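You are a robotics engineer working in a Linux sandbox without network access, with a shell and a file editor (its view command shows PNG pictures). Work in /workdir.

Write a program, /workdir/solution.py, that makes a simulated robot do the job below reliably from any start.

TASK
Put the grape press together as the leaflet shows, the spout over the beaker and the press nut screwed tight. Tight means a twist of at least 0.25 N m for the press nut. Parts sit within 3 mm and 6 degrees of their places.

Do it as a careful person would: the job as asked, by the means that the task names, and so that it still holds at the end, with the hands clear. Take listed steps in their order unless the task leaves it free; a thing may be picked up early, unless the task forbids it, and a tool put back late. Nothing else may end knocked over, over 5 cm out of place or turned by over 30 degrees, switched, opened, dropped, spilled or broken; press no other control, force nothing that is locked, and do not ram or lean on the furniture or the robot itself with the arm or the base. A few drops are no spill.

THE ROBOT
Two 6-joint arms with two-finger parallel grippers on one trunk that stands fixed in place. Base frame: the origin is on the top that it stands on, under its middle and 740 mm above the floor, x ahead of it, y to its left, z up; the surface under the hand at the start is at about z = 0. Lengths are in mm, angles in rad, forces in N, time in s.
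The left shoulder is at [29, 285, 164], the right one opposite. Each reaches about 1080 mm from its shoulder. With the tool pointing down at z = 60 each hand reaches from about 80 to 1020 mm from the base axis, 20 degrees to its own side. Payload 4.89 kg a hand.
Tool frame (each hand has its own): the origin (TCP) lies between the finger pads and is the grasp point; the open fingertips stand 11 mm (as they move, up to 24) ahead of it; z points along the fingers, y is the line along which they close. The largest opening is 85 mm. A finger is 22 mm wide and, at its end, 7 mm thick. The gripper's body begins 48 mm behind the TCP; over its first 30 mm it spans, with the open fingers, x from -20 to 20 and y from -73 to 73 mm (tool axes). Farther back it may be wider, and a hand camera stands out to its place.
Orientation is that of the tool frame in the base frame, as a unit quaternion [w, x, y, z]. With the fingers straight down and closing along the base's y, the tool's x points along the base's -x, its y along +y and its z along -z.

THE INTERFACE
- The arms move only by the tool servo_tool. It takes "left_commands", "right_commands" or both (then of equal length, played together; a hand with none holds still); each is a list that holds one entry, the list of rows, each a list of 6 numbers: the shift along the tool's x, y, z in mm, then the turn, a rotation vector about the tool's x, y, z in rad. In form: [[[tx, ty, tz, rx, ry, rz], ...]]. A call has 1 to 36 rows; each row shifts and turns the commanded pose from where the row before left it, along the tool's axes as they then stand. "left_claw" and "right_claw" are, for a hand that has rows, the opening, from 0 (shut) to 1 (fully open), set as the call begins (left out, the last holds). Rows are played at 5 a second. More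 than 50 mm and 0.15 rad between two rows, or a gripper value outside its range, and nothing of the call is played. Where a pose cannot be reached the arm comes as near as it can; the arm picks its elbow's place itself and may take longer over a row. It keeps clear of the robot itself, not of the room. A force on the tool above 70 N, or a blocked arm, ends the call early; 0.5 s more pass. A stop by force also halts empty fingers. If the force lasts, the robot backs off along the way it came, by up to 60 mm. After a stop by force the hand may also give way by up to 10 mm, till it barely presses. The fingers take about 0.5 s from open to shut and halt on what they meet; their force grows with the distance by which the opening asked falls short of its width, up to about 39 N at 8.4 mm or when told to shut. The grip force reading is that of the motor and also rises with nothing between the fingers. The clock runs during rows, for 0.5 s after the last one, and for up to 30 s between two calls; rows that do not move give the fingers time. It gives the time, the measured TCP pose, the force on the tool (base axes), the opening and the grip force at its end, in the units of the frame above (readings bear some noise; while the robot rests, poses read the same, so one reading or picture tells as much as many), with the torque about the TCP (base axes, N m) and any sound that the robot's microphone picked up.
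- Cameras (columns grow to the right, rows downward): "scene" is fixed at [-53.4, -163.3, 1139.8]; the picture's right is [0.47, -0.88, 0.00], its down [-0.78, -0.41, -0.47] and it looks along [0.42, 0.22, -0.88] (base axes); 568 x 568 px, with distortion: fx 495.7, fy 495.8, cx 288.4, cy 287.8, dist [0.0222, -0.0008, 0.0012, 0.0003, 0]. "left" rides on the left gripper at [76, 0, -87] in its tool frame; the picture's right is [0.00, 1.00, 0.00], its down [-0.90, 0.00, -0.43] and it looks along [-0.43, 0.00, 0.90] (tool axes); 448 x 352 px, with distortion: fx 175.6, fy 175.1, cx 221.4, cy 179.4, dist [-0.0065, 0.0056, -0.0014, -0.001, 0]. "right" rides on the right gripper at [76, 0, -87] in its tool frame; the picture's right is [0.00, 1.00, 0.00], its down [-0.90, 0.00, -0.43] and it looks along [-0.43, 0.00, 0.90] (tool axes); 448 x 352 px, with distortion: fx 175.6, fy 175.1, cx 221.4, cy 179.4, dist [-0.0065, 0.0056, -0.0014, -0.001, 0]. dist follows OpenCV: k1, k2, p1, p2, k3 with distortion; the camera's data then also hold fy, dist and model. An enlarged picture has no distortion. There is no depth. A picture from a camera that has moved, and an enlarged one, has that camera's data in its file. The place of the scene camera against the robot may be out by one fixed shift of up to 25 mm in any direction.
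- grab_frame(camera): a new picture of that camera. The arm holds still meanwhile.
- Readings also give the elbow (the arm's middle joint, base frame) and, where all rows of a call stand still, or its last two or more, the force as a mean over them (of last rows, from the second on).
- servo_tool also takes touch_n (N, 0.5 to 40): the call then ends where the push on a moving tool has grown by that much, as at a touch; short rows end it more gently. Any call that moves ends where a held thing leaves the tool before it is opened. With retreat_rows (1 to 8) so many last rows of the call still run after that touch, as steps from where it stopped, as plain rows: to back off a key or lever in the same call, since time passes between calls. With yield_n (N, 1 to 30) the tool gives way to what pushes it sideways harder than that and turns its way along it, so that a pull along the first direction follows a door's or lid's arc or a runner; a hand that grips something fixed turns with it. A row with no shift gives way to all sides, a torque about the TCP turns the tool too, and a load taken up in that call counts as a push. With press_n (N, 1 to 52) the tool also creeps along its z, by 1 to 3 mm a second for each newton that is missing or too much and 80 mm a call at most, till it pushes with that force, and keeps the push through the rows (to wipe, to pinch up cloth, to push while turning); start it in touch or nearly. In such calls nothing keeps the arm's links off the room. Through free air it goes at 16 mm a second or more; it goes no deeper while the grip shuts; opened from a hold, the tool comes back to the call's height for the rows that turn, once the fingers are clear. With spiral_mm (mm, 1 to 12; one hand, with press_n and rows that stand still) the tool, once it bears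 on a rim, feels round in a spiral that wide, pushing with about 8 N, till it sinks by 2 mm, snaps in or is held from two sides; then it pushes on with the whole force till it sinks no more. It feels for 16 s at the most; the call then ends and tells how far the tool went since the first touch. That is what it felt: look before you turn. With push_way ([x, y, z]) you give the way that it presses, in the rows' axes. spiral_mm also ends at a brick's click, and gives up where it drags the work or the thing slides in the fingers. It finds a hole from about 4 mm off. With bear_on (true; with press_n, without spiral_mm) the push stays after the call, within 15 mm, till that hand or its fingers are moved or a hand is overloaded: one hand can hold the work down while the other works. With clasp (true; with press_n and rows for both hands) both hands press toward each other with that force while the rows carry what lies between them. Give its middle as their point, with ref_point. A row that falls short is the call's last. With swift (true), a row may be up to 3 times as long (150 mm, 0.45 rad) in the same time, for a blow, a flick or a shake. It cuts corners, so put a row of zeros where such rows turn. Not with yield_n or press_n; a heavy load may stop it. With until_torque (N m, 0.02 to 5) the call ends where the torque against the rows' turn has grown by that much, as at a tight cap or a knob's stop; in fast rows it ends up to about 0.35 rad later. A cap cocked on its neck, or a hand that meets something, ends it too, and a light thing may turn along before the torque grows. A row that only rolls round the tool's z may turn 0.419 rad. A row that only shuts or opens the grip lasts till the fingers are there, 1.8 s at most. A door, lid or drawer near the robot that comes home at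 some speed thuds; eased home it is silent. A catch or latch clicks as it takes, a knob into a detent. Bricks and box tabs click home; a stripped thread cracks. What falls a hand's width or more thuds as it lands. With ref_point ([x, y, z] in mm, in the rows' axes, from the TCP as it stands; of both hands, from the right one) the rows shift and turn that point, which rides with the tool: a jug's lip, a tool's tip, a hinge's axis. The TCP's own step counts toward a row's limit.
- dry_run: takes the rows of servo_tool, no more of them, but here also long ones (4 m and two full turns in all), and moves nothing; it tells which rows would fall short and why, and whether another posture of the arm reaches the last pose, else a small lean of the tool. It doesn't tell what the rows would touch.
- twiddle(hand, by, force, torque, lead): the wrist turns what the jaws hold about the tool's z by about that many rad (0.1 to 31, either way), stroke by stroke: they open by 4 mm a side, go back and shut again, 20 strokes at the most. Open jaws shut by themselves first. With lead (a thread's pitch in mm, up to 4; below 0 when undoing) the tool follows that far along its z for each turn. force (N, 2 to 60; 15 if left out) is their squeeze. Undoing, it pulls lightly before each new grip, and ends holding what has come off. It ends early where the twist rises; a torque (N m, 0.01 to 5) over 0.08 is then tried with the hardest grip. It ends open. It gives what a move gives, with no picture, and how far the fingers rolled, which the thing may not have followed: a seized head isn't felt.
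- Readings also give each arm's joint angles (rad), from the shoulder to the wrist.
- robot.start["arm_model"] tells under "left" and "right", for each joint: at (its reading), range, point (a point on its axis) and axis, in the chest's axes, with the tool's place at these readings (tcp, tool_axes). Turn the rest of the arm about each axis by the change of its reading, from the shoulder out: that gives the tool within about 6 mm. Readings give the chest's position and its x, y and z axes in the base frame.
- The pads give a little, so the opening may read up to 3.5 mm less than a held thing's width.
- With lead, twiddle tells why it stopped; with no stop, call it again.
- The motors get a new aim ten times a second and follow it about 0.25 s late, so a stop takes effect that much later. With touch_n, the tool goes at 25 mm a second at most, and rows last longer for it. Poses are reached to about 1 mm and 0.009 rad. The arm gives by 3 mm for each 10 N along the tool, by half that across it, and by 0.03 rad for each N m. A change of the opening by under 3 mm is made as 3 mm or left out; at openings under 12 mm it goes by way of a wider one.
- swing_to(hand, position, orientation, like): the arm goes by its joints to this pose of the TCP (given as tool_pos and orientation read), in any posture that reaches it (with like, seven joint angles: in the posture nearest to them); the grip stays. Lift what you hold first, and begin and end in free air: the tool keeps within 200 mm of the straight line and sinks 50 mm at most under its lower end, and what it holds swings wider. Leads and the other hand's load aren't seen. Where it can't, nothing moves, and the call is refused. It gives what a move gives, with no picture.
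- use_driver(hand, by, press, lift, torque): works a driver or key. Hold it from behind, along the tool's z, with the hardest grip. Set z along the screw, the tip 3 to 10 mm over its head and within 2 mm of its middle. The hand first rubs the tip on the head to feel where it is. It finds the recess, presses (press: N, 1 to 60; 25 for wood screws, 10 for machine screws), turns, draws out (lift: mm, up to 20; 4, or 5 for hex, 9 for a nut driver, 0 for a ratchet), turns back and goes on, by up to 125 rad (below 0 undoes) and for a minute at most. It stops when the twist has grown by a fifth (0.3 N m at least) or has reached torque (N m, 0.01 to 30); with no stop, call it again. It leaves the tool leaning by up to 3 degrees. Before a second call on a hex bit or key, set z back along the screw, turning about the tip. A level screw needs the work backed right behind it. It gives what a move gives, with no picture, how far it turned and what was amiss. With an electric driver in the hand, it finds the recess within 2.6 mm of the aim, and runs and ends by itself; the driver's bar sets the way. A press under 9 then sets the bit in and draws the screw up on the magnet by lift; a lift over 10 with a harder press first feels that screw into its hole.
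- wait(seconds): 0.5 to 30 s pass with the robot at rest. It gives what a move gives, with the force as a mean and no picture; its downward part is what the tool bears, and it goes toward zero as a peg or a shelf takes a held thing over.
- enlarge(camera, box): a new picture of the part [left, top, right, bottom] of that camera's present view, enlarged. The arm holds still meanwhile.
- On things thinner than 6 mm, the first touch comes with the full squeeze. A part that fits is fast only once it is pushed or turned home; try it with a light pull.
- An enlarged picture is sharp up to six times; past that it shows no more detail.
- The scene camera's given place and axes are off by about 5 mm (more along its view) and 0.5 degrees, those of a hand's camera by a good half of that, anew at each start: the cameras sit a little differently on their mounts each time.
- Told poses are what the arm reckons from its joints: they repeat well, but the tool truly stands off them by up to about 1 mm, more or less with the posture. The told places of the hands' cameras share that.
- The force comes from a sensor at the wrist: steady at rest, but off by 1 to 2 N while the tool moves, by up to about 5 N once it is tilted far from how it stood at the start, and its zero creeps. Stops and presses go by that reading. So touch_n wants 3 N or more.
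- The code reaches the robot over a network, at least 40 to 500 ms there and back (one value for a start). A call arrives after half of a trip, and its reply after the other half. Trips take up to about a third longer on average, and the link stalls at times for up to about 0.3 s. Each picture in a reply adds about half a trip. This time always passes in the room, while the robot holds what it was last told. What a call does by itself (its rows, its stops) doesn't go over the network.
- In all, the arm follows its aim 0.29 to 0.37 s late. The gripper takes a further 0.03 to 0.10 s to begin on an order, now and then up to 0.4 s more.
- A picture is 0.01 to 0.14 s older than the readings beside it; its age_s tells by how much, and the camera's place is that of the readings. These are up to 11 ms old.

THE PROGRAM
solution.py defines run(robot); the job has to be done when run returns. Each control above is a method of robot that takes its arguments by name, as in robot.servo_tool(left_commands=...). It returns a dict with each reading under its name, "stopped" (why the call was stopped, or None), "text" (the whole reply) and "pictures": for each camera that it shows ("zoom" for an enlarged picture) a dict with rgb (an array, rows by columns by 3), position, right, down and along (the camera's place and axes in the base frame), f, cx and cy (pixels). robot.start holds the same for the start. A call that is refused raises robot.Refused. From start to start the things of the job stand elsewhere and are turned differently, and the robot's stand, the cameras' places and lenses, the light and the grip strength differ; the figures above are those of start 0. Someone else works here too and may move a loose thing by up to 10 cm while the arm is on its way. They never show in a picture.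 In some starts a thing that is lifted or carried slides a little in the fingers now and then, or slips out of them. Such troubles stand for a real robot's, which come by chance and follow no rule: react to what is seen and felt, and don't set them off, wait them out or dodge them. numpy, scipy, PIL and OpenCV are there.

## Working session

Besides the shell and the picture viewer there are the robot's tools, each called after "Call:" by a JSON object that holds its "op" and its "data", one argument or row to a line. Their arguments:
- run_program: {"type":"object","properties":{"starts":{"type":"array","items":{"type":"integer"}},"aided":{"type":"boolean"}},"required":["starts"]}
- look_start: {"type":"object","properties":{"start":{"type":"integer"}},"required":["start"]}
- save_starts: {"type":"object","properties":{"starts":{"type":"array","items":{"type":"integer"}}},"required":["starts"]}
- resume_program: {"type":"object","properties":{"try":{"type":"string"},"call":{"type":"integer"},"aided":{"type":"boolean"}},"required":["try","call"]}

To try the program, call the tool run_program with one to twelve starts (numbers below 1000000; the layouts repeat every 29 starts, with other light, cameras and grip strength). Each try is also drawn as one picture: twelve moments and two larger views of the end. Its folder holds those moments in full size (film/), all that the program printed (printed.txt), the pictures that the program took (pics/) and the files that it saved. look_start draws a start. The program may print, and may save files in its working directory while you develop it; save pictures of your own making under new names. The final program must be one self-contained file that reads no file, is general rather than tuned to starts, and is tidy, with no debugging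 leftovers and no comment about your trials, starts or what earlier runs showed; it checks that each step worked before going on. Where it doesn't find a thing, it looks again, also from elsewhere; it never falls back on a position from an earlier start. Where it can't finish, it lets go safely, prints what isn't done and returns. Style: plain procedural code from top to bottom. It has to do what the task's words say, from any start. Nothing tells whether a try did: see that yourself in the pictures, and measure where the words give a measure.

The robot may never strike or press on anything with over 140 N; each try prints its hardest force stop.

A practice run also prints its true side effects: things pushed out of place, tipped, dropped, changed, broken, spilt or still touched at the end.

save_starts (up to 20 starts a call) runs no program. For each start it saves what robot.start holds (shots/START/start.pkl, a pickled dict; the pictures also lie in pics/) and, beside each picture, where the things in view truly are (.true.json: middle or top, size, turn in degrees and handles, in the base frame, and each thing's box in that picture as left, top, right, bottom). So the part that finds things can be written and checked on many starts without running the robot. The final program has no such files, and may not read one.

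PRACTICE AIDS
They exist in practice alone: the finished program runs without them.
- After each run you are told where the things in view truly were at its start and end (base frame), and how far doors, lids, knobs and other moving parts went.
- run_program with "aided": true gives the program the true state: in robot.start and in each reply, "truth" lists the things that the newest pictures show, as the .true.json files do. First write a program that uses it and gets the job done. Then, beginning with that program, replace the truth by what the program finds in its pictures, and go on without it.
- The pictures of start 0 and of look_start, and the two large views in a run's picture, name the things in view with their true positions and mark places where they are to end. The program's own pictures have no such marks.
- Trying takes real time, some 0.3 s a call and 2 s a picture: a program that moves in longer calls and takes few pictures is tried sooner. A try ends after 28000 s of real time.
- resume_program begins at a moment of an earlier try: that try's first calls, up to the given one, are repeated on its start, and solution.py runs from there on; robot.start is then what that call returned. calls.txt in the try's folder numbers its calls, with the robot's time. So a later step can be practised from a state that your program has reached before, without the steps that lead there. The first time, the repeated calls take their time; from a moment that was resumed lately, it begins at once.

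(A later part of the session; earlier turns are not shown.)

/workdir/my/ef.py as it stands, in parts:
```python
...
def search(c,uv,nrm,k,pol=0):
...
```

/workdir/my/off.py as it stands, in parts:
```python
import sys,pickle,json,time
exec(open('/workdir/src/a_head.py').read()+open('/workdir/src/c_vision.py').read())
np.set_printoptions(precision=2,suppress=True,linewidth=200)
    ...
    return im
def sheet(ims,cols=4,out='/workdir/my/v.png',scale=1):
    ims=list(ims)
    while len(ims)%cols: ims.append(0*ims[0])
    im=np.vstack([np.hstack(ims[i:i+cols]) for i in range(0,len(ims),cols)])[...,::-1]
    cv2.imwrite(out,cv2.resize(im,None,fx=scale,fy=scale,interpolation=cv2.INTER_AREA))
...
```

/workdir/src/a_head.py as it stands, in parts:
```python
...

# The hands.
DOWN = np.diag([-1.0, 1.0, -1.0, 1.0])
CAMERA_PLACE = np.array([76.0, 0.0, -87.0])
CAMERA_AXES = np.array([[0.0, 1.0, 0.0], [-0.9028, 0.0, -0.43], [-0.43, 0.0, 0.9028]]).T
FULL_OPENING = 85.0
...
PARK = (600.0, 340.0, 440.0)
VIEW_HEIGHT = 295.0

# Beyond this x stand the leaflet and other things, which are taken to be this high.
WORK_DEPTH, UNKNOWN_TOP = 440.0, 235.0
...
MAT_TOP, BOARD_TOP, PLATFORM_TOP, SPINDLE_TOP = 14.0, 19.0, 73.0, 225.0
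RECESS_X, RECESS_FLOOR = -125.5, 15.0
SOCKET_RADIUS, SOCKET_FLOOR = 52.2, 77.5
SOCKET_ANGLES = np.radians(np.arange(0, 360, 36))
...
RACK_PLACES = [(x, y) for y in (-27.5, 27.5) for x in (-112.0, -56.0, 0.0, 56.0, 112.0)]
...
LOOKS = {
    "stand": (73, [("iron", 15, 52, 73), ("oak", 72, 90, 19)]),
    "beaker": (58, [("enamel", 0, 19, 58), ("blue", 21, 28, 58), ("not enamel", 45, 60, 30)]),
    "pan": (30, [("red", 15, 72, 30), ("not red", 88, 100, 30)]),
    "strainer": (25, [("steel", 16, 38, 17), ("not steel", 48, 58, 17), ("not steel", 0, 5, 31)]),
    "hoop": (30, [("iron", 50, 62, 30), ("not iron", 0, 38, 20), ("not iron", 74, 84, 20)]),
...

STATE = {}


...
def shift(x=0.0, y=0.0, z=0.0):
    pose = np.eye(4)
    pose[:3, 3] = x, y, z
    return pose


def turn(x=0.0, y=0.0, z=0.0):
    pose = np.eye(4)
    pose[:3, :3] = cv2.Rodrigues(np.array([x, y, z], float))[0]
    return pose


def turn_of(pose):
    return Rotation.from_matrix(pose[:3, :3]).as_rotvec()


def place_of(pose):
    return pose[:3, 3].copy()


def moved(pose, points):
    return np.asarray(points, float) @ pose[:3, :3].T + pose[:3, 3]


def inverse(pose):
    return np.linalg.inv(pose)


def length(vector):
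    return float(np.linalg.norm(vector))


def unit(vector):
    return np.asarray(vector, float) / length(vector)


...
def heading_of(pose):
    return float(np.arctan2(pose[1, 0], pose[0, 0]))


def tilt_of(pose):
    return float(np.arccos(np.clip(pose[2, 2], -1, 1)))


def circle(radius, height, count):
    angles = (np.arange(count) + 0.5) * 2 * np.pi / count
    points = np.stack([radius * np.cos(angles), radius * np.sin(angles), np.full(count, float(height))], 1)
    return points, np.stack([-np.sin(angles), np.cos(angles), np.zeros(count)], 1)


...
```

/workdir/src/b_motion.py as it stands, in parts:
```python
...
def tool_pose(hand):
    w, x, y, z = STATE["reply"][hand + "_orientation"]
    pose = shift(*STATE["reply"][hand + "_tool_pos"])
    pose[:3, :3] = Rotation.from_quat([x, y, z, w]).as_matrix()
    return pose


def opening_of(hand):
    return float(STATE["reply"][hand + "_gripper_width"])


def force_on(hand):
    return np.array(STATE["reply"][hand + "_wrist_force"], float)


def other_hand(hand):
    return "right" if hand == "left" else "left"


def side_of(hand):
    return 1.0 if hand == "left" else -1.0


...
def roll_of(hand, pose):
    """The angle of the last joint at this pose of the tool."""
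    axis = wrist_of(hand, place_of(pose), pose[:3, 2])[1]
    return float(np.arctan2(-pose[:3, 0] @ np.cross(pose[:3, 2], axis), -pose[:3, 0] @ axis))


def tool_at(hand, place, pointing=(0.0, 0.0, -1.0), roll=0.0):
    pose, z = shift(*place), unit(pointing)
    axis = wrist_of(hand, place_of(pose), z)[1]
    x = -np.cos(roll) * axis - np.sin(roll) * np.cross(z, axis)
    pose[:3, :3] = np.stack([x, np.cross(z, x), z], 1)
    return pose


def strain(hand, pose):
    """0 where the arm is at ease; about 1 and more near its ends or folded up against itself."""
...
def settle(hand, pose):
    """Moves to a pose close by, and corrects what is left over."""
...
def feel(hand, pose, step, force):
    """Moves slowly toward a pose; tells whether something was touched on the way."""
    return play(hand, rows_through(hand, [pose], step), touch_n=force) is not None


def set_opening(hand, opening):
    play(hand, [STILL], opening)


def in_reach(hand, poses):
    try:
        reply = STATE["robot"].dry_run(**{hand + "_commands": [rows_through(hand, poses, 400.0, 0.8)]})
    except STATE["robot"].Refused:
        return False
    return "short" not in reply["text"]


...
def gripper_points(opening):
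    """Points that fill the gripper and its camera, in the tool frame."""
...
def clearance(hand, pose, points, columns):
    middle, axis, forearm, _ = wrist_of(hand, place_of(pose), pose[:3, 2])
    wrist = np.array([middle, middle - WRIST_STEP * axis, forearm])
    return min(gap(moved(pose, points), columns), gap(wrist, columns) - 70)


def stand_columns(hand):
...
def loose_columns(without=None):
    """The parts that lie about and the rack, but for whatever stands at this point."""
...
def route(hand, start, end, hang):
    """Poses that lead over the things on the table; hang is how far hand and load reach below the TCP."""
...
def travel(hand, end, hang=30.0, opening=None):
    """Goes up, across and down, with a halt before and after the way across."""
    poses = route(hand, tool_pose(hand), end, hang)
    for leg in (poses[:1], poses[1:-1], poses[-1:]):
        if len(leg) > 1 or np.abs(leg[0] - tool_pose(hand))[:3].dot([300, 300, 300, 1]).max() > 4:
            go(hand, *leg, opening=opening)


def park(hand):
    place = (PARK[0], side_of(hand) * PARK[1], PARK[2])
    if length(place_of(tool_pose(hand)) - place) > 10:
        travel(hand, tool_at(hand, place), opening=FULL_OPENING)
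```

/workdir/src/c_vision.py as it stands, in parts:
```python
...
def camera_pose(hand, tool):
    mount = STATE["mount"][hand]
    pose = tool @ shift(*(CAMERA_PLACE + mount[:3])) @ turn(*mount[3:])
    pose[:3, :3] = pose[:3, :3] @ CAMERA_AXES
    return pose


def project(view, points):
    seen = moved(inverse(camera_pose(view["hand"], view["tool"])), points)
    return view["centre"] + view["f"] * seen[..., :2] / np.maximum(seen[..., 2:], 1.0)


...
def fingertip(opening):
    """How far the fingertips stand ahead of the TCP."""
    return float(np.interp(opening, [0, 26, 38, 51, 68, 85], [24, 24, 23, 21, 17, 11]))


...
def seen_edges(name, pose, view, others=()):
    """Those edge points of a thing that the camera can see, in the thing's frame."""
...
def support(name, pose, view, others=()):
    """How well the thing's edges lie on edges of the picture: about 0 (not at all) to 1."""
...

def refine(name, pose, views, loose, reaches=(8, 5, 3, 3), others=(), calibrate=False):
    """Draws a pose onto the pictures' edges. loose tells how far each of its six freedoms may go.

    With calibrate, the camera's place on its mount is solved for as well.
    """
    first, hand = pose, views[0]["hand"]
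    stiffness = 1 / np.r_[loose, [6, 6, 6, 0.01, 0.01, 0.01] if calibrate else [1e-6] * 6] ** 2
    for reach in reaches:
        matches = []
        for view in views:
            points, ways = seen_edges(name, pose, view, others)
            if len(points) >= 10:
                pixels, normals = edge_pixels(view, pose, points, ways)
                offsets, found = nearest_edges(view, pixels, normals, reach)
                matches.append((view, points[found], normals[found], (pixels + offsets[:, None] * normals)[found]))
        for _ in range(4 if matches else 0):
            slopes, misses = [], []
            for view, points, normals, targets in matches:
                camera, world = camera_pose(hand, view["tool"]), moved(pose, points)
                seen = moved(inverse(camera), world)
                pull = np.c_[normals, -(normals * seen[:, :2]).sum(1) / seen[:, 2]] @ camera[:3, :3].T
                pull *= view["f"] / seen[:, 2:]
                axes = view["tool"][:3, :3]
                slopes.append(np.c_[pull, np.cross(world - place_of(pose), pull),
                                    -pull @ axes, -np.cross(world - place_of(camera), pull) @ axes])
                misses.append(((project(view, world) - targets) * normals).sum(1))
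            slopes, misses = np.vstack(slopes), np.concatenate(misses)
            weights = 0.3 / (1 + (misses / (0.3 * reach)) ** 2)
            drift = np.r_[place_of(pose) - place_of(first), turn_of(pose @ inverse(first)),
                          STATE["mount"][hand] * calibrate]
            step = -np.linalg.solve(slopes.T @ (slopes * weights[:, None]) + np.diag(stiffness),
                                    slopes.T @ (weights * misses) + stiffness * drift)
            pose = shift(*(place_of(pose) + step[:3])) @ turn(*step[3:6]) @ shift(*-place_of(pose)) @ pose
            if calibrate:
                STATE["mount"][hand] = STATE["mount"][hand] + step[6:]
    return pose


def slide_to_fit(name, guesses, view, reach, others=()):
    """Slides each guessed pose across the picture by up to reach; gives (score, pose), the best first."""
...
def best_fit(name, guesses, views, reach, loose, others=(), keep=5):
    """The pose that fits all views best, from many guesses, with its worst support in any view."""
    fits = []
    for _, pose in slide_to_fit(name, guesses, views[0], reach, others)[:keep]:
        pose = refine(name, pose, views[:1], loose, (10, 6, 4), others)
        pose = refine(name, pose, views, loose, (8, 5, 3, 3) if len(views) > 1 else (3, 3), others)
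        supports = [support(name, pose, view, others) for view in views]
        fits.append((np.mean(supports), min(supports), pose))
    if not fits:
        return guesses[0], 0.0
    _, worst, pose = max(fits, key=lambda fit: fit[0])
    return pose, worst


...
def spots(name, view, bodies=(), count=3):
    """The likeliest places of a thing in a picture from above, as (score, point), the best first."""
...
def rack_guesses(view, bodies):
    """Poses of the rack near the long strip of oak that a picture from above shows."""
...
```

```bash
cd /workdir && python3 - <<'E'
s=open('/workdir/src/a_head.py').read()
s=s.replace('''STATE = {}
''','''# How each part is gripped: the point of its top that lies between the pads, its width there, how far
# the pads reach past that point, how much wider the fingers come and go, and the leans of the tool that suit it.
GRIPS = {
    "beaker": ((0, 0, 46), 52.0, 26.0, (16, 10), (0.0, 0.3, -0.3)),
    "pan": ((0, 76.5, 25), 3.3, 12.0, (10, 9), (0.0,)),
    "strainer": ((0, 0, 17), 24.0, 7.7, (14, 8), (-0.7, 0.96)),
    "stave": ((0, 0, 100), 9.0, 11.0, (11, 5), (0.0,)),
    "hoop": ((0, 55, 18), 18.0, 11.0, (12, 7), (0.5, -0.5, 0.65, -0.65)),
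    "plate": ((0, 0, 55), 32.0, 12.0, (14, 6), (0.0,)),
    "block": ((0, 0, 22), 50.0, 14.0, (14, 6), (0.0, 0.25, -0.25, 0.45, -0.45)),
    "washer": ((0, 0, 5), 40.0, 4.4, (14, 8), (0.0,)),
    "nut": ((0, 0, 24), 28.0, 18.0, (14, 12), (0.0,)),
}

# The radius and the height of each part.
SIZES = {"beaker": (27, 47), "pan": (106, 26), "strainer": (42, 17), "stave": (14, 100), "hoop": (64, 18),
         "plate": (42, 55), "block": (25, 22), "washer": (20, 5), "nut": (62, 24)}

STATE = {}
''')
open('/workdir/src/a_head.py','w').write(s)
s=open('/workdir/src/c_vision.py').read()
s=s.replace('''def refine(name, pose, views, loose, reaches=(8, 5, 3, 3), others=(), calibrate=False):
    """Draws a pose onto the pictures' edges. loose tells how far each of its six freedoms may go.

    With calibrate, the camera's place on its mount is solved for as well.
    """
    first, hand = pose, views[0]["hand"]
''','''def refine(name, pose, views, loose, reaches=(8, 5, 3, 3), others=(), calibrate=False):
    """Draws a pose onto the pictures' edges. loose tells how far each of its six freedoms may go.

    With calibrate, the camera's place on its mount is solved for as well.
    """
    first, hand = pose, views[0]["hand"]
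    pivot = GRIPS[name][0] if name == "stave" else (0, 0, 0)
''')
s=s.replace("np.cross(world - place_of(pose), pull)","np.cross(world - moved(pose, pivot), pull)")
s=s.replace("drift = np.r_[place_of(pose) - place_of(first),","drift = np.r_[moved(pose, pivot) - moved(first, pivot),")
s=s.replace("pose = shift(*(place_of(pose) + step[:3])) @ turn(*step[3:6]) @ shift(*-place_of(pose)) @ pose","pose = shift(*step[:3]) @ turned_about(pose, moved(pose, pivot), step[3:6])")
s=s.replace('''    _, worst, pose = max(fits''','''    _, worst, pose = max(fits''')
open('/workdir/src/c_vision.py','w').write(s)
s=open('/workdir/src/a_head.py').read()
s=s.replace('''def turn_of(pose):''','''def turned_about(pose, point, vector):
    return shift(*point) @ turn(*vector) @ shift(*-np.asarray(point)) @ pose


def turn_of(pose):''')
open('/workdir/src/a_head.py','w').write(s)
E
cat > src/d_look.py <<'E'
# ---------------------------------------------------------------- looking

def take_picture(hand, box):
    reply = STATE["robot"].enlarge(camera=hand, box=[int(round(edge)) for edge in box])
    return make_view(hand, reply["pictures"]["zoom"], tool_pose(hand), opening_of(hand))


def look(hand, point, radius):
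    """An enlarged picture of what lies within the radius of a point."""
    lens = STATE["lens"][hand]
    rows, columns = lens["rgb"].shape[:2]
    x, y, z = moved(inverse(camera_pose(hand, tool_pose(hand))), point)
    high = np.clip(lens["f"] * radius * length((x, y, z)) / z ** 2, rows / 12, rows / 2)
    wide = high * columns / rows
    column = np.clip(lens["cx"] + lens["f"] * x / z, wide, columns - wide)
    row = np.clip(lens["cy"] + lens["f"] * y / z, high, rows - high)
    return take_picture(hand, (column - wide, row - high, column + wide, row + high))


def overview(hand, x, y):
    """A wide picture of the table from high above this place."""
    travel(hand, shift(x, y, 400.0) @ DOWN, opening=FULL_OPENING)
    middle = STATE["lens"][hand]["cx"]
    return take_picture(hand, (middle - 130, 0, middle + 130, 204))


def look_down_on(hand, point, radius, earlier=(), slant=0.0):
    """Looks at a point from about this slant, and from well aside of the earlier views."""
    here, choices = tool_pose(hand), []
    sights = [unit(place_of(camera_pose(view["hand"], view["tool"])) - point) for view in earlier]
    height = max(VIEW_HEIGHT, point[2] + 90)
    for dx, dy in np.mgrid[-200:201:40, -200:201:40].reshape(2, -1).T:
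        for roll in {-1.6, -0.8, 0.0, 0.8, 1.6, round(roll_of(hand, here), 1)}:
            tool = tool_at(hand, (point[0] + dx, point[1] + dy, height), roll=roll)
            camera = camera_pose(hand, tool)
            x, y, z = moved(inverse(camera), point)
            if abs(x) < 0.6 * z and -0.75 * z < y < 0.05 * z - 0.5 * radius:
                sight = unit(place_of(camera) - point)
                cost = abs(np.arccos(sight[2]) - slant) + 3 * strain(hand, tool) + abs(roll - roll_of(hand, here)) / 8
                cost += length(place_of(tool) - place_of(here)) / 1500
                choices.append((cost + sum(5 * max(0.0, 0.42 - length(sight - old)) for old in sights), tool))
    for _, tool in sorted(choices, key=lambda choice: choice[0])[:40:4]:
        if in_reach(hand, route(hand, here, tool, 30.0)):
            travel(hand, tool, opening=FULL_OPENING)
            return look(hand, point, radius)
    raise RuntimeError("no viewpoint is in reach")


def fitted_parts(hand):
    """The stand and what is on it already, as (name, pose)."""
    return [("stand", STATE["stand"][hand])] + [(name, STATE["stand"][hand] @ seat) for name, seat in STATE["fitted"]]


def press_bodies(hand):
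    """The outlines of the press and of the beaker in its recess, to be left out of a search."""
    names = [name for name, _ in STATE["fitted"]]
    bodies = [np.vstack([circle(85 if "pan" in names else 62, z, 12)[0] for z in (65, 100)] +
                        [circle(70 if "stave" in names else 25, 205, 12)[0]])]
    if "beaker" in names:
        bodies.append(np.vstack([circle(38, z, 12)[0] for z in (15, 100)]) + [RECESS_X + 8, 0, 0])
    return [moved(STATE["stand"][hand], body) for body in bodies]


def find_stand():
    """Finds the stand roughly, from above."""
    for x, y in ((350, 50), (450, 150), (330, 200), (450, -50)):
        view = overview("left", x, y)
        for _, (sx, sy, _) in spots("stand", view, count=2):
            guesses = [shift(sx, sy) @ turn(z=angle) for angle in np.radians(np.arange(0, 360, 6))]
            pose, score = best_fit("stand", guesses, [view], 12, (10, 10, 3, 0.002, 0.002, 0.1), keep=3)
            if score > 0.6:
                return shift(z=-pose[2, 3]) @ pose
    raise RuntimeError("the press stand was not found")


def calibrate(hand, pose):
    """Looks at the stand from many sides, and solves for its pose and for the camera's place on the hand."""
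    park(other_hand(hand))
    x, y, _ = place_of(pose)
    STATE["stand"][hand], wide, close = pose, [], []
    for dx, dy, roll in ((0, 110, 0.0), (0, 0, -2.1), (0, 0, 0.0), (0, 0, 2.1), (0, -110, 0.0)):
        tool = tool_at(hand, (x + dx, y + dy * side_of(hand), 280.0), roll=roll)
        if in_reach(hand, [tool]):
            travel(hand, tool, opening=FULL_OPENING)
            wide.append(look(hand, moved(pose, (0, 0, 100)), 95))
            if dy == 0:
                close.append(look(hand, moved(pose, (0, 0, 212)), 20))
    if len(close) < 2:
        raise RuntimeError("the stand is out of reach")
    loose = (10, 10, 0.3, 0.001, 0.001, 0.1)
    pose = refine("stand", pose, wide, loose, (24, 16, 10, 6, 4, 3), calibrate=True)
    STATE["stand"][hand] = refine("stand", pose, wide + close, loose, calibrate=True)
    if np.mean([support("stand", STATE["stand"][hand], view) for view in wide]) < 0.6:
        raise RuntimeError("the stand could not be measured")


def note_loose_parts(hand, view):
    """Keeps the places of the parts that lie about in a view, as columns to stay clear of."""
    middle = place_of(camera_pose(hand, view["tool"]))[:2]
    STATE["loose"] = [column for column in STATE["loose"] if length(column[:2] - middle) > 230]
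    names = [name for name, _ in STATE["fitted"]]
    for name in LOOKS:
        left = 0 if name == "stand" else (2 if name == "block" else 1) - names.count(name)
        for score, point in spots(name, view, press_bodies(hand), left):
            if score > 0.06:
                STATE["loose"].append((*point[:2], min(SIZES[name][0], 85) + 3, MAT_TOP + SIZES[name][1] + 8))


def guesses_at(name, point):
    """Poses in which a part may lie at this point: upright, or propped on the edge of a mat."""
    height = SIZES[name][1]
    tilts = {"pan": (), "nut": (), "washer": (), "hoop": (0.2,), "plate": (0.3,), "strainer": (0.3,)}.get(name, (0.25, 0.5))
    turns = [turn(z=np.radians(a)) for a in {"pan": range(0, 360, 8), "nut": range(0, 180, 8)}.get(name, (0,))]
    turns += [turn(tilt * np.cos(a), tilt * np.sin(a)) for tilt in tilts for a in np.radians(np.arange(0, 360, 30))]
    feet = (MAT_TOP + 8, MAT_TOP) if name == "washer" else (MAT_TOP, 2.0)
    return [shift(*point[:2], foot + height / 2) @ each @ shift(z=-height / 2) for each in turns for foot in feet]


def measure(hand, name, point):
    """The pose of a part near this point from two close views, or None if it is not there."""
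    radius, others = SIZES[name][0] + 22, fitted_parts(hand)
    loose = (10, 10, 5, 0.15, 0.15, 0.15)
    views = [look_down_on(hand, point, radius)]
    pose, score = best_fit(name, guesses_at(name, point), views, 22, loose, others)
    if score < 0.3:
        return None
    point = moved(pose, (0, 0, SIZES[name][1] / 2))
    views.append(look_down_on(hand, point, radius, views))
    pose, score = best_fit(name, [pose] + guesses_at(name, point), views, 8, loose, others, keep=8)
    return (pose, views) if score > 0.4 else None


def find_part(name, hand):
    """Looks for a loose part, first on this hand's side of the table. Gives its pose and the hand that saw it."""
    for hand in (hand, other_hand(hand)):
        park(other_hand(hand))
        for x, y in ((370, 330), (520, 260), (370, 60), (400, 480)):
            view = overview(hand, x, side_of(hand) * y)
            note_loose_parts(hand, view)
            for score, point in spots(name, view, press_bodies(hand), 2):
                found = measure(hand, name, point) if score > 0.03 else None
                if found:
                    return hand, *found
    raise RuntimeError(f"the {name} was not found")


def find_rack(hand):
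    """Finds the rack and the staves that stand in it."""
    park(other_hand(hand))
    board = moved(STATE["stand"][hand], [(x, y, BOARD_TOP) for x in (-185, 105) for y in (-105, 105)])
    loose = (15, 15, 0.5, 0.002, 0.002, 0.1)
    for x, y in ((470, 230), (560, 330), (400, 130)):
        view = overview(hand, x, side_of(hand) * y)
        rack, score = best_fit("rack", rack_guesses(view, [board, *press_bodies(hand)]), [view], 35, loose, keep=3)
        if score > 0.45:
            STATE["rack"] = rack
            STATE["staves"] = [rack @ shift(x, y) for x, y in RACK_PLACES]
            return
    raise RuntimeError("the rack of staves was not found")


E
cat > src/e_job.py <<'E'
# ---------------------------------------------------------------- gripping

def grip_on(name, angle, way, lean):
    """The tool's pose in the part's frame."""
    (x, y, z), width, reach, _, _ = GRIPS[name]
    return turn(z=angle) @ shift(x, way * y, z) @ turn(y=lean) @ DOWN @ shift(z=reach - fingertip(width))


def hang_of(name, grip):
    """How far a held part reaches below the TCP."""
    return max(30.0, grip[2, 3])


def plan_grip(hand, name, pose, seat):
    """The best grip that the hand can take the part with and bring it to its seat, and that seat as turned for it."""
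    _, width, _, (coming, _), leans = GRIPS[name]
    points, around = gripper_points(width + coming), np.radians(np.arange(0, 360, 15))
    ends = np.radians([0, 180])
    takes = {"pan": SOCKET_ANGLES, "stave": ends, "nut": ends}.get(name, around)
    lying = loose_columns(moved(pose, (0, 0, SIZES[name][1] / 2))) + stand_columns(hand)
    standing = loose_columns(place_of(pose)) + (stand_columns(hand) if name == "beaker" else [])

    def cost_of(tool, columns):
        room, body = clearance(hand, tool, points, columns), moved(tool, points)
        beyond = body[:, 0].max() - max(tool[0, 3] + 25, WORK_DEPTH + 50)
        return (max(0.0, 20 - room) / 8 + 20 * (room < 2) + 3 * strain(hand, tool) + max(0.0, beyond) / 40
                + max(0.0, MAT_TOP + 4 - body[:, 2].min()) / 3 + abs(roll_of(hand, tool)) / 10)

    choices = []
    for lean in leans:
        for way in ((1, -1) if GRIPS[name][0][1] else (1,)):
            puts = {"stave": ends, "hoop": SOCKET_ANGLES + np.radians(18), "pan": takes}.get(name, around)
            costs = [cost_of(seat @ grip_on(name, put, way, lean), standing) for put in puts]
            for index, take in enumerate(takes):
                grip = grip_on(name, take, way, lean)
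                if strain(hand, pose @ grip) < 1.3 and not (name == "pan" and grip[0, 3] > 60):
                    best = index if name == "pan" else int(np.argmin(costs))
                    choices.append((cost_of(pose @ grip, lying) + costs[best] + 2 * abs(lean), grip,
                                    seat @ turn(z=puts[best] - take)))
    for cost, grip, turned in sorted(choices, key=lambda choice: choice[0])[:12]:
        taken, hang = pose @ shift(z=-4) @ grip, hang_of(name, grip)
        way_in = route(hand, tool_pose(hand), pose @ shift(z=HOVER) @ grip, 30.0) + [taken]
        if cost < 20 and in_reach(hand, way_in + route(hand, taken, turned @ grip, hang)):
            return grip, turned
    return None


def in_hand(hand, name, held):
    """Measures a part between the fingers; held is its pose in the tool frame."""
    tool = tool_pose(hand)
    middle = (0, 0, SIZES[name][1] / 2)
    view = look(hand, moved(tool @ held, middle), min(length(SIZES[name] * np.array([1, 0.5])), 85) + 12)
    view["tool"] = np.eye(4)
    pose, score = best_fit(name, [held], [view], 0, (3, 0.5, 3, 0.03, 0.1, 0.03))
    if score < 0.3:
        raise RuntimeError(f"the {name} is not seen in the fingers")
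    return pose


def pick_up(hand, name, pose, views, grip):
    """Takes a part and lifts it clear; gives its pose in the tool frame."""
    _, width, _, (coming, _), _ = GRIPS[name]
    travel(hand, pose @ shift(z=HOVER) @ grip, opening=width + coming)
    middle = (0, 0, SIZES[name][1] * (0.8 if name == "stave" else 0.5))
    view = look(hand, moved(pose, middle), min(SIZES[name][0], 85) + 20)
    loose = (3, 3, 0.7, 0.01, 0.01, 0.02) if views else (3, 3, 0.5, 0.02, 0.02, 0.02)
    pose, score = best_fit(name, [pose], [view], 4, loose, fitted_parts(hand))
    if score < 0.3:
        raise RuntimeError(f"the {name} is no longer where it was")
    settle(hand, pose @ shift(z=GRIPS[name][2] + 10) @ grip)
    if feel(hand, pose @ grip, 4.0, 5.0) and length(place_of(tool_pose(hand)) - place_of(pose @ grip)) > 4:
        raise RuntimeError(f"the fingers met something beside the {name}")
    set_opening(hand, 0.0)
    if not width - 5 < opening_of(hand) < width + 3:
        raise RuntimeError(f"the fingers missed the {name}")
    held = inverse(tool_pose(hand)) @ pose
    STATE["loose"] = [column for column in STATE["loose"] if column in loose_columns(place_of(pose))]
    go(hand, pose @ shift(z=25) @ inverse(held), step=8.0)
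    return held


# ---------------------------------------------------------------- putting in place

def lower(hand, name, seat, held, entry):
    """Brings a held part down to its seat; entry is the height above that at which it meets its guide."""
    travel(hand, shift(z=entry + 14) @ seat @ inverse(held), hang_of(name, inverse(held)))
    held = in_hand(hand, name, held)
    seated = seat @ inverse(held)
    settle(hand, shift(z=entry + 5) @ seated)
    stop = max(0.0, PALM_LIMIT - seated[2, 3]) if name == "plate" else 0.0
    if entry > 20:
        if feel(hand, shift(z=entry - 10) @ seated, 2.0, 5.0):
            raise RuntimeError(f"the {name} did not go on")
        if feel(hand, shift(z=stop or 5) @ seated, 10.0, 10.0):
            raise RuntimeError(f"the {name} stuck on its way down")
    if not stop:
        feel(hand, shift(z=-4) @ seated, 1.5, 4.0)
        if tool_pose(hand)[2, 3] - seated[2, 3] > 3:
            raise RuntimeError(f"the {name} does not sit")
    return held


def let_go(hand, name):
    set_opening(hand, GRIPS[name][1] + GRIPS[name][3][1])
    tool = tool_pose(hand)
    go(hand, shift(z=30) @ tool, step=8.0)
    go(hand, shift(z=max(VIEW_HEIGHT - tool[2, 3], 40)) @ tool)


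def check_seat(hand, name, seat):
    """Measures a fitted part from two sides; gives its pose in the stand's frame."""
    point, radius = moved(seat, (0, 0, SIZES[name][1] * 0.7)), min(SIZES[name][0], 95) + 15
    views = [look_down_on(hand, point, radius, slant=0.3)]
    if name != "stave":
        views.append(look_down_on(hand, point, radius, views, slant=0.3))
    pose, score = best_fit(name, [seat], views, 3, (2, 2, 3, 0.03, 0.03, 0.03), fitted_parts(hand))
    return inverse(STATE["stand"][hand]) @ pose


def fit_part(name, hand, seat, entry):
    """Finds a part, takes it and puts it on its seat, which is given in the stand's frame."""
    if name == "stave":
        pose, views = STATE["staves"][0], []
    else:
        hand, pose, views = find_part(name, hand)
    for hand in (hand, other_hand(hand)):
        park(other_hand(hand))
        plan = plan_grip(hand, name, pose, STATE["stand"][hand] @ seat)
        if plan:
            break
    else:
        raise RuntimeError(f"neither hand can take the {name}")
    grip, seat = plan
    held = pick_up(hand, name, pose, views, grip)
    if name == "stave":
        STATE["staves"].pop(0)
    held = lower(hand, name, seat, in_hand(hand, name, held), entry)
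    if name == "nut":
        return
    let_go(hand, name)
    STATE["fitted"].append((name, check_seat(hand, name, seat)))


def on_spindle(height):
    return shift(z=height), SPINDLE_TOP - height


def do_step(name, number):
    if name == "stand":
        pose = find_stand()
        calibrate("left", pose)
        calibrate("right", STATE["stand"]["left"])
        find_rack("right")
    elif name == "beaker":
        fit_part(name, "left", shift(RECESS_X, 0, RECESS_FLOOR), 5.0)
    elif name == "pan":
        fit_part(name, "left", shift(z=PLATFORM_TOP) @ turn(z=np.pi), SPINDLE_TOP - PLATFORM_TOP)
    elif name == "stave":
        pan = dict(STATE["fitted"])["pan"]
        socket = turn(z=heading_of(pan) + SOCKET_ANGLES[number]) @ shift(SOCKET_RADIUS, 0, SOCKET_FLOOR)
        fit_part(name, "right", shift(*pan[:2, 3]) @ socket @ turn(z=np.pi / 2), 16.0)
    elif name == "hoop":
        fit_part(name, "left", shift(z=162.5), 15.0)
    else:
        height = {"strainer": 82, "plate": 99, "block": 154 + 22 * number, "washer": 198, "nut": 220}[name]
        fit_part(name, "left" if name in ("washer", "nut") else "right", *on_spindle(height))


STEPS = [("stand", 0), ("beaker", 0), ("pan", 0), ("strainer", 0), *[("stave", k) for k in range(10)], ("hoop", 0),
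         ("plate", 0), ("block", 0), ("block", 1), ("washer", 0), ("nut", 0)]


def begin(robot):
    start = robot.start
    STATE.update(robot=robot, reply=start, mount={hand: np.zeros(6) for hand in HANDS}, cast={}, stand={},
                 fitted=[], loose=[], rack=None, staves=[], lens=start["pictures"],
                 shoulder={hand: np.add(start["arm_model"][hand]["point"][0], start["chest position"]) for hand in HANDS})
    for hand in HANDS:
        go(hand, shift(z=max(0.0, 400 - tool_pose(hand)[2, 3])) @ tool_pose(hand))
    park("right")


def run(robot):
    begin(robot)
    for name, number in STEPS:
        do_step(name, number)
E
python3 - <<'E'
s=open('/workdir/src/a_head.py').read()
s=s.replace('''VIEW_HEIGHT = 295.0
''','''VIEW_HEIGHT, HOVER = 295.0, 50.0
PALM_LIMIT = 179.0
''').replace("# The hands.\n",'# The hands.\nHANDS = ("left", "right")\n')
open('/workdir/src/a_head.py','w').write(s)
s=open('/workdir/src/c_vision.py').read()
s=s.replace("for _, pose in slide_to_fit(name, guesses, views[0], reach, others)[:keep]:","for _, pose in slide_to_fit(name, guesses, views[0], reach, others)[:keep]:")
open('/workdir/src/c_vision.py','w').write(s)
E
cat > src/z_dev.py <<'E'


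# ================================================================ DEV ONLY
import pickle, time, traceback, glob, os
np.set_printoptions(precision=1, suppress=True, linewidth=200)
DEV = {"views": [], "fits": [], "calls": 0, "out": None}
def log(*a):
    print(f"[{DEV['calls']} t{STATE['reply']['time_s']:.0f}]", *a, file=DEV["out"], flush=True)
def fmt(p): return f"{place_of(p)} rv{np.degrees(turn_of(p))}"
class Spy:
    def __init__(self, robot): self.r = robot; self.start = robot.start; self.Refused = robot.Refused
    def __getattr__(self, name):
        def f(**k):
            DEV["calls"] += 1
            return getattr(self.r, name)(**k)
        return f
_make_view = make_view
def make_view(hand, picture, tool, opening):
    v = _make_view(hand, picture, tool, opening); v["id"] = len(DEV["views"])
    DEV["views"].append(dict(hand=hand, jpg=cv2.imencode(".png", picture["rgb"])[1], f=picture["f"], cx=picture["cx"], cy=picture["cy"], tool=tool, opening=opening))
    return v
_best_fit = best_fit
def best_fit(name, guesses, views, reach, loose, others=(), **k):
    pose, score = _best_fit(name, guesses, views, reach, loose, others, **k)
    inh = bool((views[0]["tool"] == np.eye(4)).all())
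    DEV["fits"].append(dict(name=name, views=[v["id"] for v in views], pose=pose, score=score, others=list(others), inhand=inh, guess=guesses[0], mount=dict(STATE["mount"])))
    d = inverse(guesses[0]) @ pose
    log(f"fit#{len(DEV['fits'])-1} {name}{' inhand' if inh else ''} v{[v['id'] for v in views]} s{score:.2f} {place_of(pose)} tilt{np.degrees(tilt_of(pose)):.1f} d{fmt(d)}")
    return pose, score
_play = play
def play(hand, rows, opening=None, **o):
    s = _play(hand, rows, opening, **o); r = STATE["reply"]
    short = [k + ':' + str(v)[:90] for k, v in r.items() if "reach" in k or "sound" in k or "heard" in k or "micro" in k]
    if s or o or short or (opening is not None and len(rows) == 1):
        log(f"play {hand} n{len(rows)} op{opening} {o} -> {place_of(tool_pose(hand))} F{force_on(hand)} M{r[hand+'_moment']} w{opening_of(hand)} g{r[hand+'_gripper_force']}", (s or "")[:110], short or "")
    return s
_plan_grip = plan_grip
def plan_grip(hand, name, pose, seat):
    c = DEV["calls"]; p = _plan_grip(hand, name, pose, seat)
    if p: log(f"plan {hand} {name} dry{DEV['calls']-c} at{place_of(pose @ p[0])} z{(pose @ p[0])[:3,2]} roll{roll_of(hand, pose @ p[0]):.1f} strain{strain(hand, pose @ p[0]):.1f} put z{(p[1] @ p[0])[:3,2]} roll{roll_of(hand, p[1] @ p[0]):.1f}")
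    else: log(f"plan {hand} {name} NONE dry{DEV['calls']-c}")
    return p
_do_step = do_step
def do_step(name, number):
    pickle.dump({k: v for k, v in STATE.items() if k not in ("robot", "reply")}, open(f"state_{STEPS.index((name, number))}.pkl", "wb"))
    log(f"=== STEP {STEPS.index((name, number))} {name} {number}")
    r = _do_step(name, number)
    if name == "stand":
        for h in HANDS: log(h, fmt(STATE["stand"][h]), STATE["mount"][h] * [1, 1, 1, 1000, 1000, 1000])
    return r
_run = run
def run(robot):
    global begin, STEPS
    DEV["out"] = open("log.txt", "w"); t = time.time(); robot = Spy(robot)
    try:
        if RESUME:
            STATE.update(pickle.loads(RESUME[1])); STATE.update(robot=robot, reply=robot.start)
            for name, number in STEPS[RESUME[0]:LAST]: do_step(name, number)
        else:
            STEPS = STEPS[:LAST]; _run(robot)
    except Exception:
        log(traceback.format_exc()[-700:]); print("EXC", traceback.format_exc()[-200:])
    log("end; real", round(time.time() - t), "s")
    pickle.dump({k: DEV[k] for k in ("views", "fits")}, open("dev.pkl", "wb"))
E
cat > build.py <<'E'
# usage: build.py final | dev [last] [run_dir step]
import sys,glob,pickle,re
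a=sys.argv[1:]
s=''.join(open(f).read().rstrip()+'\n\n\n' for f in sorted(glob.glob('/workdir/src/[a-y]_*.py'))).rstrip()+'\n'
if a[0]=='dev':
    s+=open('/workdir/src/z_dev.py').read()
    s+=f"\nLAST={a[1] if len(a)>1 else 99}\n"
    if len(a)>2:
        st=pickle.load(open(f'{a[2]}/state_{a[3]}.pkl','rb'))
        import numpy as np
        st['lens']={h:{**st['lens'][h],'rgb':np.zeros((352,448,0))} for h in ('left','right')}
        s+=f"RESUME=({a[3]},{pickle.dumps(st)!r})\n"
        print(re.search(r'\[(\d+) t\d+\] === STEP '+a[3]+' ',open(a[2]+'/log.txt').read())[0])
    else: s+="RESUME=None\n"
open('/workdir/solution.py','w').write(s)
compile(s,'solution.py','exec')
E
cat > my/ov.py <<'E'
# usage: ov.py run_dir cols scale fit ids... (vN = raw view N)
import sys,glob,pickle
exec(''.join(open(f).read() for f in sorted(glob.glob('/workdir/src/[a-y]_*.py'))))
np.set_printoptions(precision=2,suppress=True,linewidth=200)
def load(d): return pickle.load(open(d+'/dev.pkl','rb'))
def getview(D,i,inhand=False):
    c=D['views'][i]; rgb=cv2.imdecode(c['jpg'],1); v=make_view(c['hand'],{**c,'rgb':rgb},np.eye(4) if inhand else c['tool'],c['opening']); v['rgb']=rgb; v['id']=i; return v
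def overlay(view,name,pose,others=(),im=None,txt=''):
    im=view['rgb'].copy() if im is None else im
    P,W=seen_edges(name,pose,view,others)
    if len(P):
      for u,v in project(view,moved(pose,P)): cv2.circle(im,(int(round(u*16)),int(round(v*16))),9,(0,255,0),-1,cv2.LINE_AA,4)
    cv2.putText(im,txt,(4,16),0,0.55,(255,255,0),1,cv2.LINE_AA); return im
def sheet(ims,cols=4,scale=1,out='/workdir/my/v.png'):
    ims=list(ims)
    while len(ims)%cols: ims.append(0*ims[0])
    im=np.vstack([np.hstack(ims[i:i+cols]) for i in range(0,len(ims),cols)])[...,::-1]
    cv2.imwrite(out,cv2.resize(im,None,fx=scale,fy=scale,interpolation=cv2.INTER_AREA if scale<1 else cv2.INTER_CUBIC))
def fitviews(D,k):
    F=D['fits'][k]; STATE['mount']=dict(F['mount']); return F,[getview(D,i,F['inhand']) for i in F['views']]
if __name__=='__main__':
    D=load(sys.argv[1]); ims=[]
    for a in sys.argv[4:]:
        if a[0]=='v':
            im=getview(D,int(a[1:]))['rgb']; cv2.putText(im,a,(4,16),0,0.55,(255,255,0),1,cv2.LINE_AA); ims.append(im); continue
        F,vs=fitviews(D,int(a))
        ims+=[overlay(v,F['name'],F['pose'],F['others'],txt=f"#{a} v{v['id']} {F['name']} {F['score']:.2f}") for v in vs]
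    sheet(ims,int(sys.argv[2]),float(sys.argv[3]))
E
python3 build.py dev 5
```

```text
(no output)
```

Call:
{"op": "run_program", "data": {
  "starts": [0]
}}

```text
start 0: the program ran to its end; ended at 83 s after 59 calls; force stops 0; side effects: none; picture: runs/012_start0/film.png
truly, at the start (base frame, mm): press stand middle [350.0, 70.0, 112.0], turned -90.0 degrees; juice pan middle [403.0, 500.0, 27.0], turned 178.0 degrees; top hoop middle [210.0, 463.0, 22.0], turned -22.0 degrees; enamel beaker middle [454.0, 240.0, 38.0], turned -94.0 degrees; thrust washer middle [229.0, 323.0, 25.0], turned -94.0 degrees; stave middle [453.0, -102.0, 64.0], turned -90.0 degrees; stave middle [453.0, -158.0, 64.0], turned -90.0 degrees; stave middle [454.0, -214.0, 64.0], turned -90.0 degrees; stave middle [454.0, -270.0, 64.0], turned -90.0 degrees; stave middle [454.0, -326.0, 64.0], turned -90.0 degrees; stave middle [508.0, -101.0, 64.0], turned -90.0 degrees; stave middle [508.0, -157.0, 64.0], turned -90.0 degrees; stave middle [509.0, -213.0, 64.0], turned -90.0 degrees; stave middle [509.0, -269.0, 64.0], turned -90.0 degrees; stave middle [509.0, -325.0, 64.0], turned -90.0 degrees; strainer disc middle [358.0, -129.0, 23.0], turned -90.0 degrees
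truly, at the end (base frame, mm): press stand middle [350.0, 70.0, 112.0], turned -90.0 degrees; juice pan middle [403.0, 500.0, 27.0], turned 178.0 degrees; top hoop middle [210.0, 463.0, 22.0], turned -22.0 degrees; enamel beaker middle [454.0, 240.0, 38.0], turned -94.0 degrees; thrust washer middle [229.0, 323.0, 25.0], turned -94.0 degrees; stave middle [453.0, -102.0, 64.0], turned -90.0 degrees; stave middle [453.0, -158.0, 64.0], turned -90.0 degrees; stave middle [454.0, -214.0, 64.0], turned -90.0 degrees; stave middle [454.0, -270.0, 64.0], turned -90.0 degrees; stave middle [454.0, -326.0, 64.0], turned -90.0 degrees; stave middle [508.0, -101.0, 64.0], turned -90.0 degrees; stave middle [508.0, -157.0, 64.0], turned -90.0 degrees; stave middle [509.0, -213.0, 64.0], turned -90.0 degrees; stave middle [509.0, -269.0, 64.0], turned -90.0 degrees; stave middle [509.0, -325.0, 64.0], turned -90.0 degrees; strainer disc middle [358.0, -129.0, 23.0], turned -90.0 degrees
EXC ^^^^^^^^^^^^^^^^^^^^^^^^^^^^^^^^^^^^^^^^^^^^^^^
  File "solution.py", line 1007, in fit_part
    raise RuntimeError(f"neither hand can take the {name}")
RuntimeError: neither hand can take the beaker
```

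```bash
cd /workdir && cat $(ls -d runs/* | tail -1)/log.txt
```

```text
[3 t5] === STEP 0 stand 0
[5 t7] fit#0 stand v[0] s0.86 [394.5  68.8  -7.1] tilt0.1 d[-5.1 -1.2 -7.1] rv[-0.1 -0.1  0.2]
[48 t66] fit#1 rack v[17] s0.77 [ 480.4 -214.    13.8] tilt0.1 d[-4.5  0.2 -0.2] rv[0.1 0.  8.3]
[48 t66] left [390.1  69.2  -0.1] rv[-0.   0.  -0.1] [ 3.7 -0.3 -6.1 -1.9  3.   5. ]
[48 t66] right [391.   70.3  -0.1] rv[ 0.1 -0.1  0.1] [-0.6 -1.3  0.4 -1.3 -2.3 -4.1]
[48 t66] === STEP 1 beaker 0
[54 t75] fit#2 beaker v[19] s0.91 [454.2 239.2  17.6] tilt0.2 d[-1.   1.3  3.6] rv[-0.1  0.1  0.5]
[57 t78] fit#3 beaker v[19, 20] s0.65 [454.3 238.9  14.4] tilt0.6 d[ 0.1 -0.3 -3.2] rv[ -0.4  -0.3 -12.1]
[57 t78] plan left beaker NONE dry0
[59 t83] plan right beaker NONE dry0
[59 t83] Traceback (most recent call last):
  File "solution.py", line 1121, in run
    STEPS = STEPS[:LAST]; _run(robot)
                          ~~~~^^^^^^^
  File "solution.py", line 1061, in run
    do_step(name, number)
    ~~~~~~~^^^^^^^^^^^^^^
  File "solution.py", line 1108, in do_step
    r = _do_step(name, number)
  File "solution.py", line 1030, in do_step
    fit_part(name, "left", shift(RECESS_X, 0, RECESS_FLOOR), 5.0)
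    ~~~~~~~~^^^^^^^^^^^^^^^^^^^^^^^^^^^^^^^^^^^^^^^^^^^^^^^^^^^^^
  File "solution.py", line 1007, in fit_part
    raise RuntimeError(f"neither hand can take the {name}")
RuntimeError: neither hand can take the beaker

[59 t83] end; real 86 s
```

```bash
cd /workdir && cat > my/t17.py <<'E'
__name__='x'; exec(open('my/ov.py').read())
d='runs/012_start0'; D=load(d); STATE.update(pickle.load(open(d+'/state_1.pkl','rb')))
note_loose_parts('left',getview(D,18)); print(np.array(STATE['loose']))
pose=D['fits'][3]['pose']; pts=gripper_points(68)
for a in range(0,360,45):
    g=grip_on('beaker',np.radians(a),1,0); t=pose@g; t2=STATE['stand']['left']@shift(RECESS_X,0,15)@g
    print(a,place_of(t),round(strain('left',t),2),round(roll_of('left',t),2),clearance('left',t,pts,loose_columns(place_of(pose))),clearance('left',t,pts,stand_columns('left')),clearance('left',t2,pts,stand_columns('left')))
print(STATE['shoulder'])
E
python3 my/t17.py
```

```text
[[455.2  237.84  30.    69.  ]
 [401.2  493.84  88.    48.  ]
 [563.2  119.84  45.    39.  ]
 [211.2  461.84  67.    40.  ]
 [253.2   71.84  45.    77.  ]
 [229.2  323.84  23.    27.  ]
 [337.2  247.84  65.    46.  ]]
0 [454.19 239.28  55.15] 0.0 0.08 33.99832191272965 24.490902252277778 14.37130828395889
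45 [454.19 239.28  55.15] 0.0 -0.71 20.543709589128824 33.60570325968811 0.2474637571048568
90 [454.19 239.28  55.15] 0.0 -1.5 4.485419008469876 53.448830648696145 -0.0008660510461018234
135 [454.19 239.28  55.15] 0.0 -2.28 11.073490763746548 25.387996843172523 0.3039141392437097
180 [454.19 239.28  55.15] 1.62 -3.07 33.99832191272965 24.490902252277778 14.371308283958886
225 [454.19 239.28  55.15] 0.0 2.43 20.543709589128824 33.60570325968811 0.2474637571048639
270 [454.19 239.28  55.15] 0.0 1.65 4.485419008469876 53.448830648696145 -0.0008660510460987147
315 [454.19 239.28  55.15] 0.0 0.86 11.073490763746548 25.387996843172523 0.3039141392437097
{'left': array([ 59.7, 419.8, 164.1]), 'right': array([  59.7, -420.2,  164.1])}
```

```bash
cd /workdir && python3 - <<'E'
s=open('src/d_look.py').read()
s=s.replace('''def press_bodies(hand):
    """The outlines of the press and of the beaker in its recess, to be left out of a search."""''','''def press_bodies(hand, board=False):
    """The outlines of the press, of the beaker in its recess and maybe of the board, to be left out of a search."""''')
s=s.replace('''    return [moved(STATE["stand"][hand], body) for body in bodies]''','''    if board:
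        bodies.append([(x, y, BOARD_TOP) for x in (-185, 105) for y in (-105, 105)])
    return [moved(STATE["stand"][hand], body) for body in bodies]''')
s=s.replace("spots(name, view, press_bodies(hand), left)","spots(name, view, press_bodies(hand, board=True), left)")
s=s.replace('''    board = moved(STATE["stand"][hand], [(x, y, BOARD_TOP) for x in (-185, 105) for y in (-105, 105)])
''','').replace("[board, *press_bodies(hand)]","press_bodies(hand, board=True)")
open('src/d_look.py','w').write(s)
E
python3 build.py dev 6 runs/012_start0 1; sed -n 46,50p runs/012_start0/calls.txt
```

```text
[48 t66] === STEP 1 
46 65.2 s servo_tool
47 66.4 s servo_tool
48 66.6 s enlarge
49 69.1 s servo_tool
50 71.3 s servo_tool
```

Call:
{"op": "resume_program", "data": {
  "try": "runs/012_start0",
  "call": 48
}}

```text
start 0: the program ran to its end; ended at 108 s after 30 calls; force stops 0; side effects: grape cup is still touched; picture: runs/013_start0/film.png
truly, at the start (base frame, mm): press stand middle [350.0, 70.0, 112.0], turned -90.0 degrees; juice pan middle [403.0, 500.0, 27.0], turned 178.0 degrees; top hoop middle [210.0, 463.0, 22.0], turned -22.0 degrees; enamel beaker middle [454.0, 240.0, 38.0], turned -94.0 degrees; thrust washer middle [229.0, 323.0, 25.0], turned -94.0 degrees; stave middle [453.0, -102.0, 64.0], turned -90.0 degrees; stave middle [453.0, -158.0, 64.0], turned -90.0 degrees; stave middle [454.0, -214.0, 64.0], turned -90.0 degrees; stave middle [454.0, -270.0, 64.0], turned -90.0 degrees; stave middle [454.0, -326.0, 64.0], turned -90.0 degrees; stave middle [508.0, -101.0, 64.0], turned -90.0 degrees; stave middle [508.0, -157.0, 64.0], turned -90.0 degrees; stave middle [509.0, -213.0, 64.0], turned -90.0 degrees; stave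 middle [509.0, -269.0, 64.0], turned -90.0 degrees; stave middle [509.0, -325.0, 64.0], turned -90.0 degrees; strainer disc middle [358.0, -129.0, 23.0], turned -90.0 degrees
truly, at the end (base frame, mm): press stand middle [350.0, 70.0, 112.0], turned -90.0 degrees; juice pan middle [403.0, 500.0, 27.0], turned 178.0 degrees; top hoop middle [210.0, 463.0, 22.0], turned -22.0 degrees; enamel beaker middle [267.0, 70.0, 42.0], turned -103.0 degrees; thrust washer middle [229.0, 323.0, 25.0], turned -94.0 degrees; stave middle [453.0, -102.0, 64.0], turned -90.0 degrees; stave middle [453.0, -158.0, 64.0], turned -90.0 degrees; stave middle [454.0, -214.0, 64.0], turned -90.0 degrees; stave middle [454.0, -270.0, 64.0], turned -90.0 degrees; stave middle [454.0, -326.0, 64.0], turned -90.0 degrees; stave middle [508.0, -101.0, 64.0], turned -90.0 degrees; stave middle [508.0, -157.0, 64.0], turned -90.0 degrees; stave middle [509.0, -213.0, 64.0], turned -90.0 degrees; stave middle [509.0, -269.0, 64.0], turned -90.0 degrees; stave middle [509.0, -325.0, 64.0], turned -90.0 degrees; strainer disc middle [358.0, -129.0, 23.0], turned -90.0 degrees
EXC 
    held = lower(hand, name, seat, in_hand(hand, name, held), entry)
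  File "solution.py", line 975, in lower
    raise RuntimeError(f"the {name} does not sit")
RuntimeError: the beaker does not sit
```

```bash
cd /workdir && cat $(ls -d runs/* | tail -1)/log.txt
```

```text
[0 t67] === STEP 1 beaker 0
[6 t74] fit#0 beaker v[1] s0.91 [455.2 239.1  17.9] tilt0.2 d[-0.6  1.1  3.9] rv[-0.2 -0.   0.2]
[9 t78] fit#1 beaker v[1, 2] s0.64 [455.2 238.7  12.2] tilt0.7 d[ 0.  -0.4 -5.7] rv[-0.5 -0.3  2.8]
[10 t78] plan left beaker dry1 at[455.  239.2  53. ] z[ 0. -0. -1.] roll-0.2 strain0.0 put z[-0. -0. -1.] roll-0.7
[13 t82] fit#2 beaker v[3] s0.48 [455.1 238.6  12. ] tilt1.5 d[-0.2 -0.1 -0.2] rv[-0.7 -0.4  0. ]
[18 t90] play left n9 opNone {'touch_n': 5.0} -> [454.6 240.1  52.9] F[0.6 0.  0.2] M[0.0, 0.09, 0.0] w68.5 g0.1  
[19 t92] play left n1 op0.0 {} -> [454.5 240.1  53. ] F[-0.3 -0.7  2.6] M[0.12, 0.08, 0.03] w51.5 g38.9  
[21 t94] fit#3 beaker inhand v[4] s0.57 [ 1.6 -0.5 37.3] tilt179.3 d[-1.6 -0.   3.7] rv[ 0.3 -0.5 -0. ]
[25 t101] fit#4 beaker inhand v[5] s0.61 [ 1.1 -0.1 35.8] tilt179.4 d[0.5 0.5 1.4] rv[0.1 0.6 0. ]
[30 t108] play left n10 opNone {'touch_n': 4.0} -> [265.2  70.1  57. ] F[-0.2  0.2 -0.3] M[-0.01, 0.1, 0.01] w50.4 g35.2 stopped in row 5 (left hand): the force on the tool changed by as much as was asked; the commanded pose now li 
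[30 t108] k (most recent call last):
  File "solution.py", line 1120, in run
    for name, number in STEPS[RESUME[0]:LAST]: do_step(name, number)
                                               ~~~~~~~^^^^^^^^^^^^^^
  File "solution.py", line 1109, in do_step
    r = _do_step(name, number)
  File "solution.py", line 1031, in do_step
    fit_part(name, "left", shift(RECESS_X, 0, RECESS_FLOOR), 5.0)
    ~~~~~~~~^^^^^^^^^^^^^^^^^^^^^^^^^^^^^^^^^^^^^^^^^^^^^^^^^^^^^
  File "solution.py", line 1013, in fit_part
    held = lower(hand, name, seat, in_hand(hand, name, held), entry)
  File "solution.py", line 975, in lower
    raise RuntimeError(f"the {name} does not sit")
RuntimeError: the beaker does not sit

[30 t108] end; real 51 s
```

```bash
cd /workdir && python3 my/ov.py runs/013_start0 3 1.3 1 2 3 4
```

```text
(no output)
```

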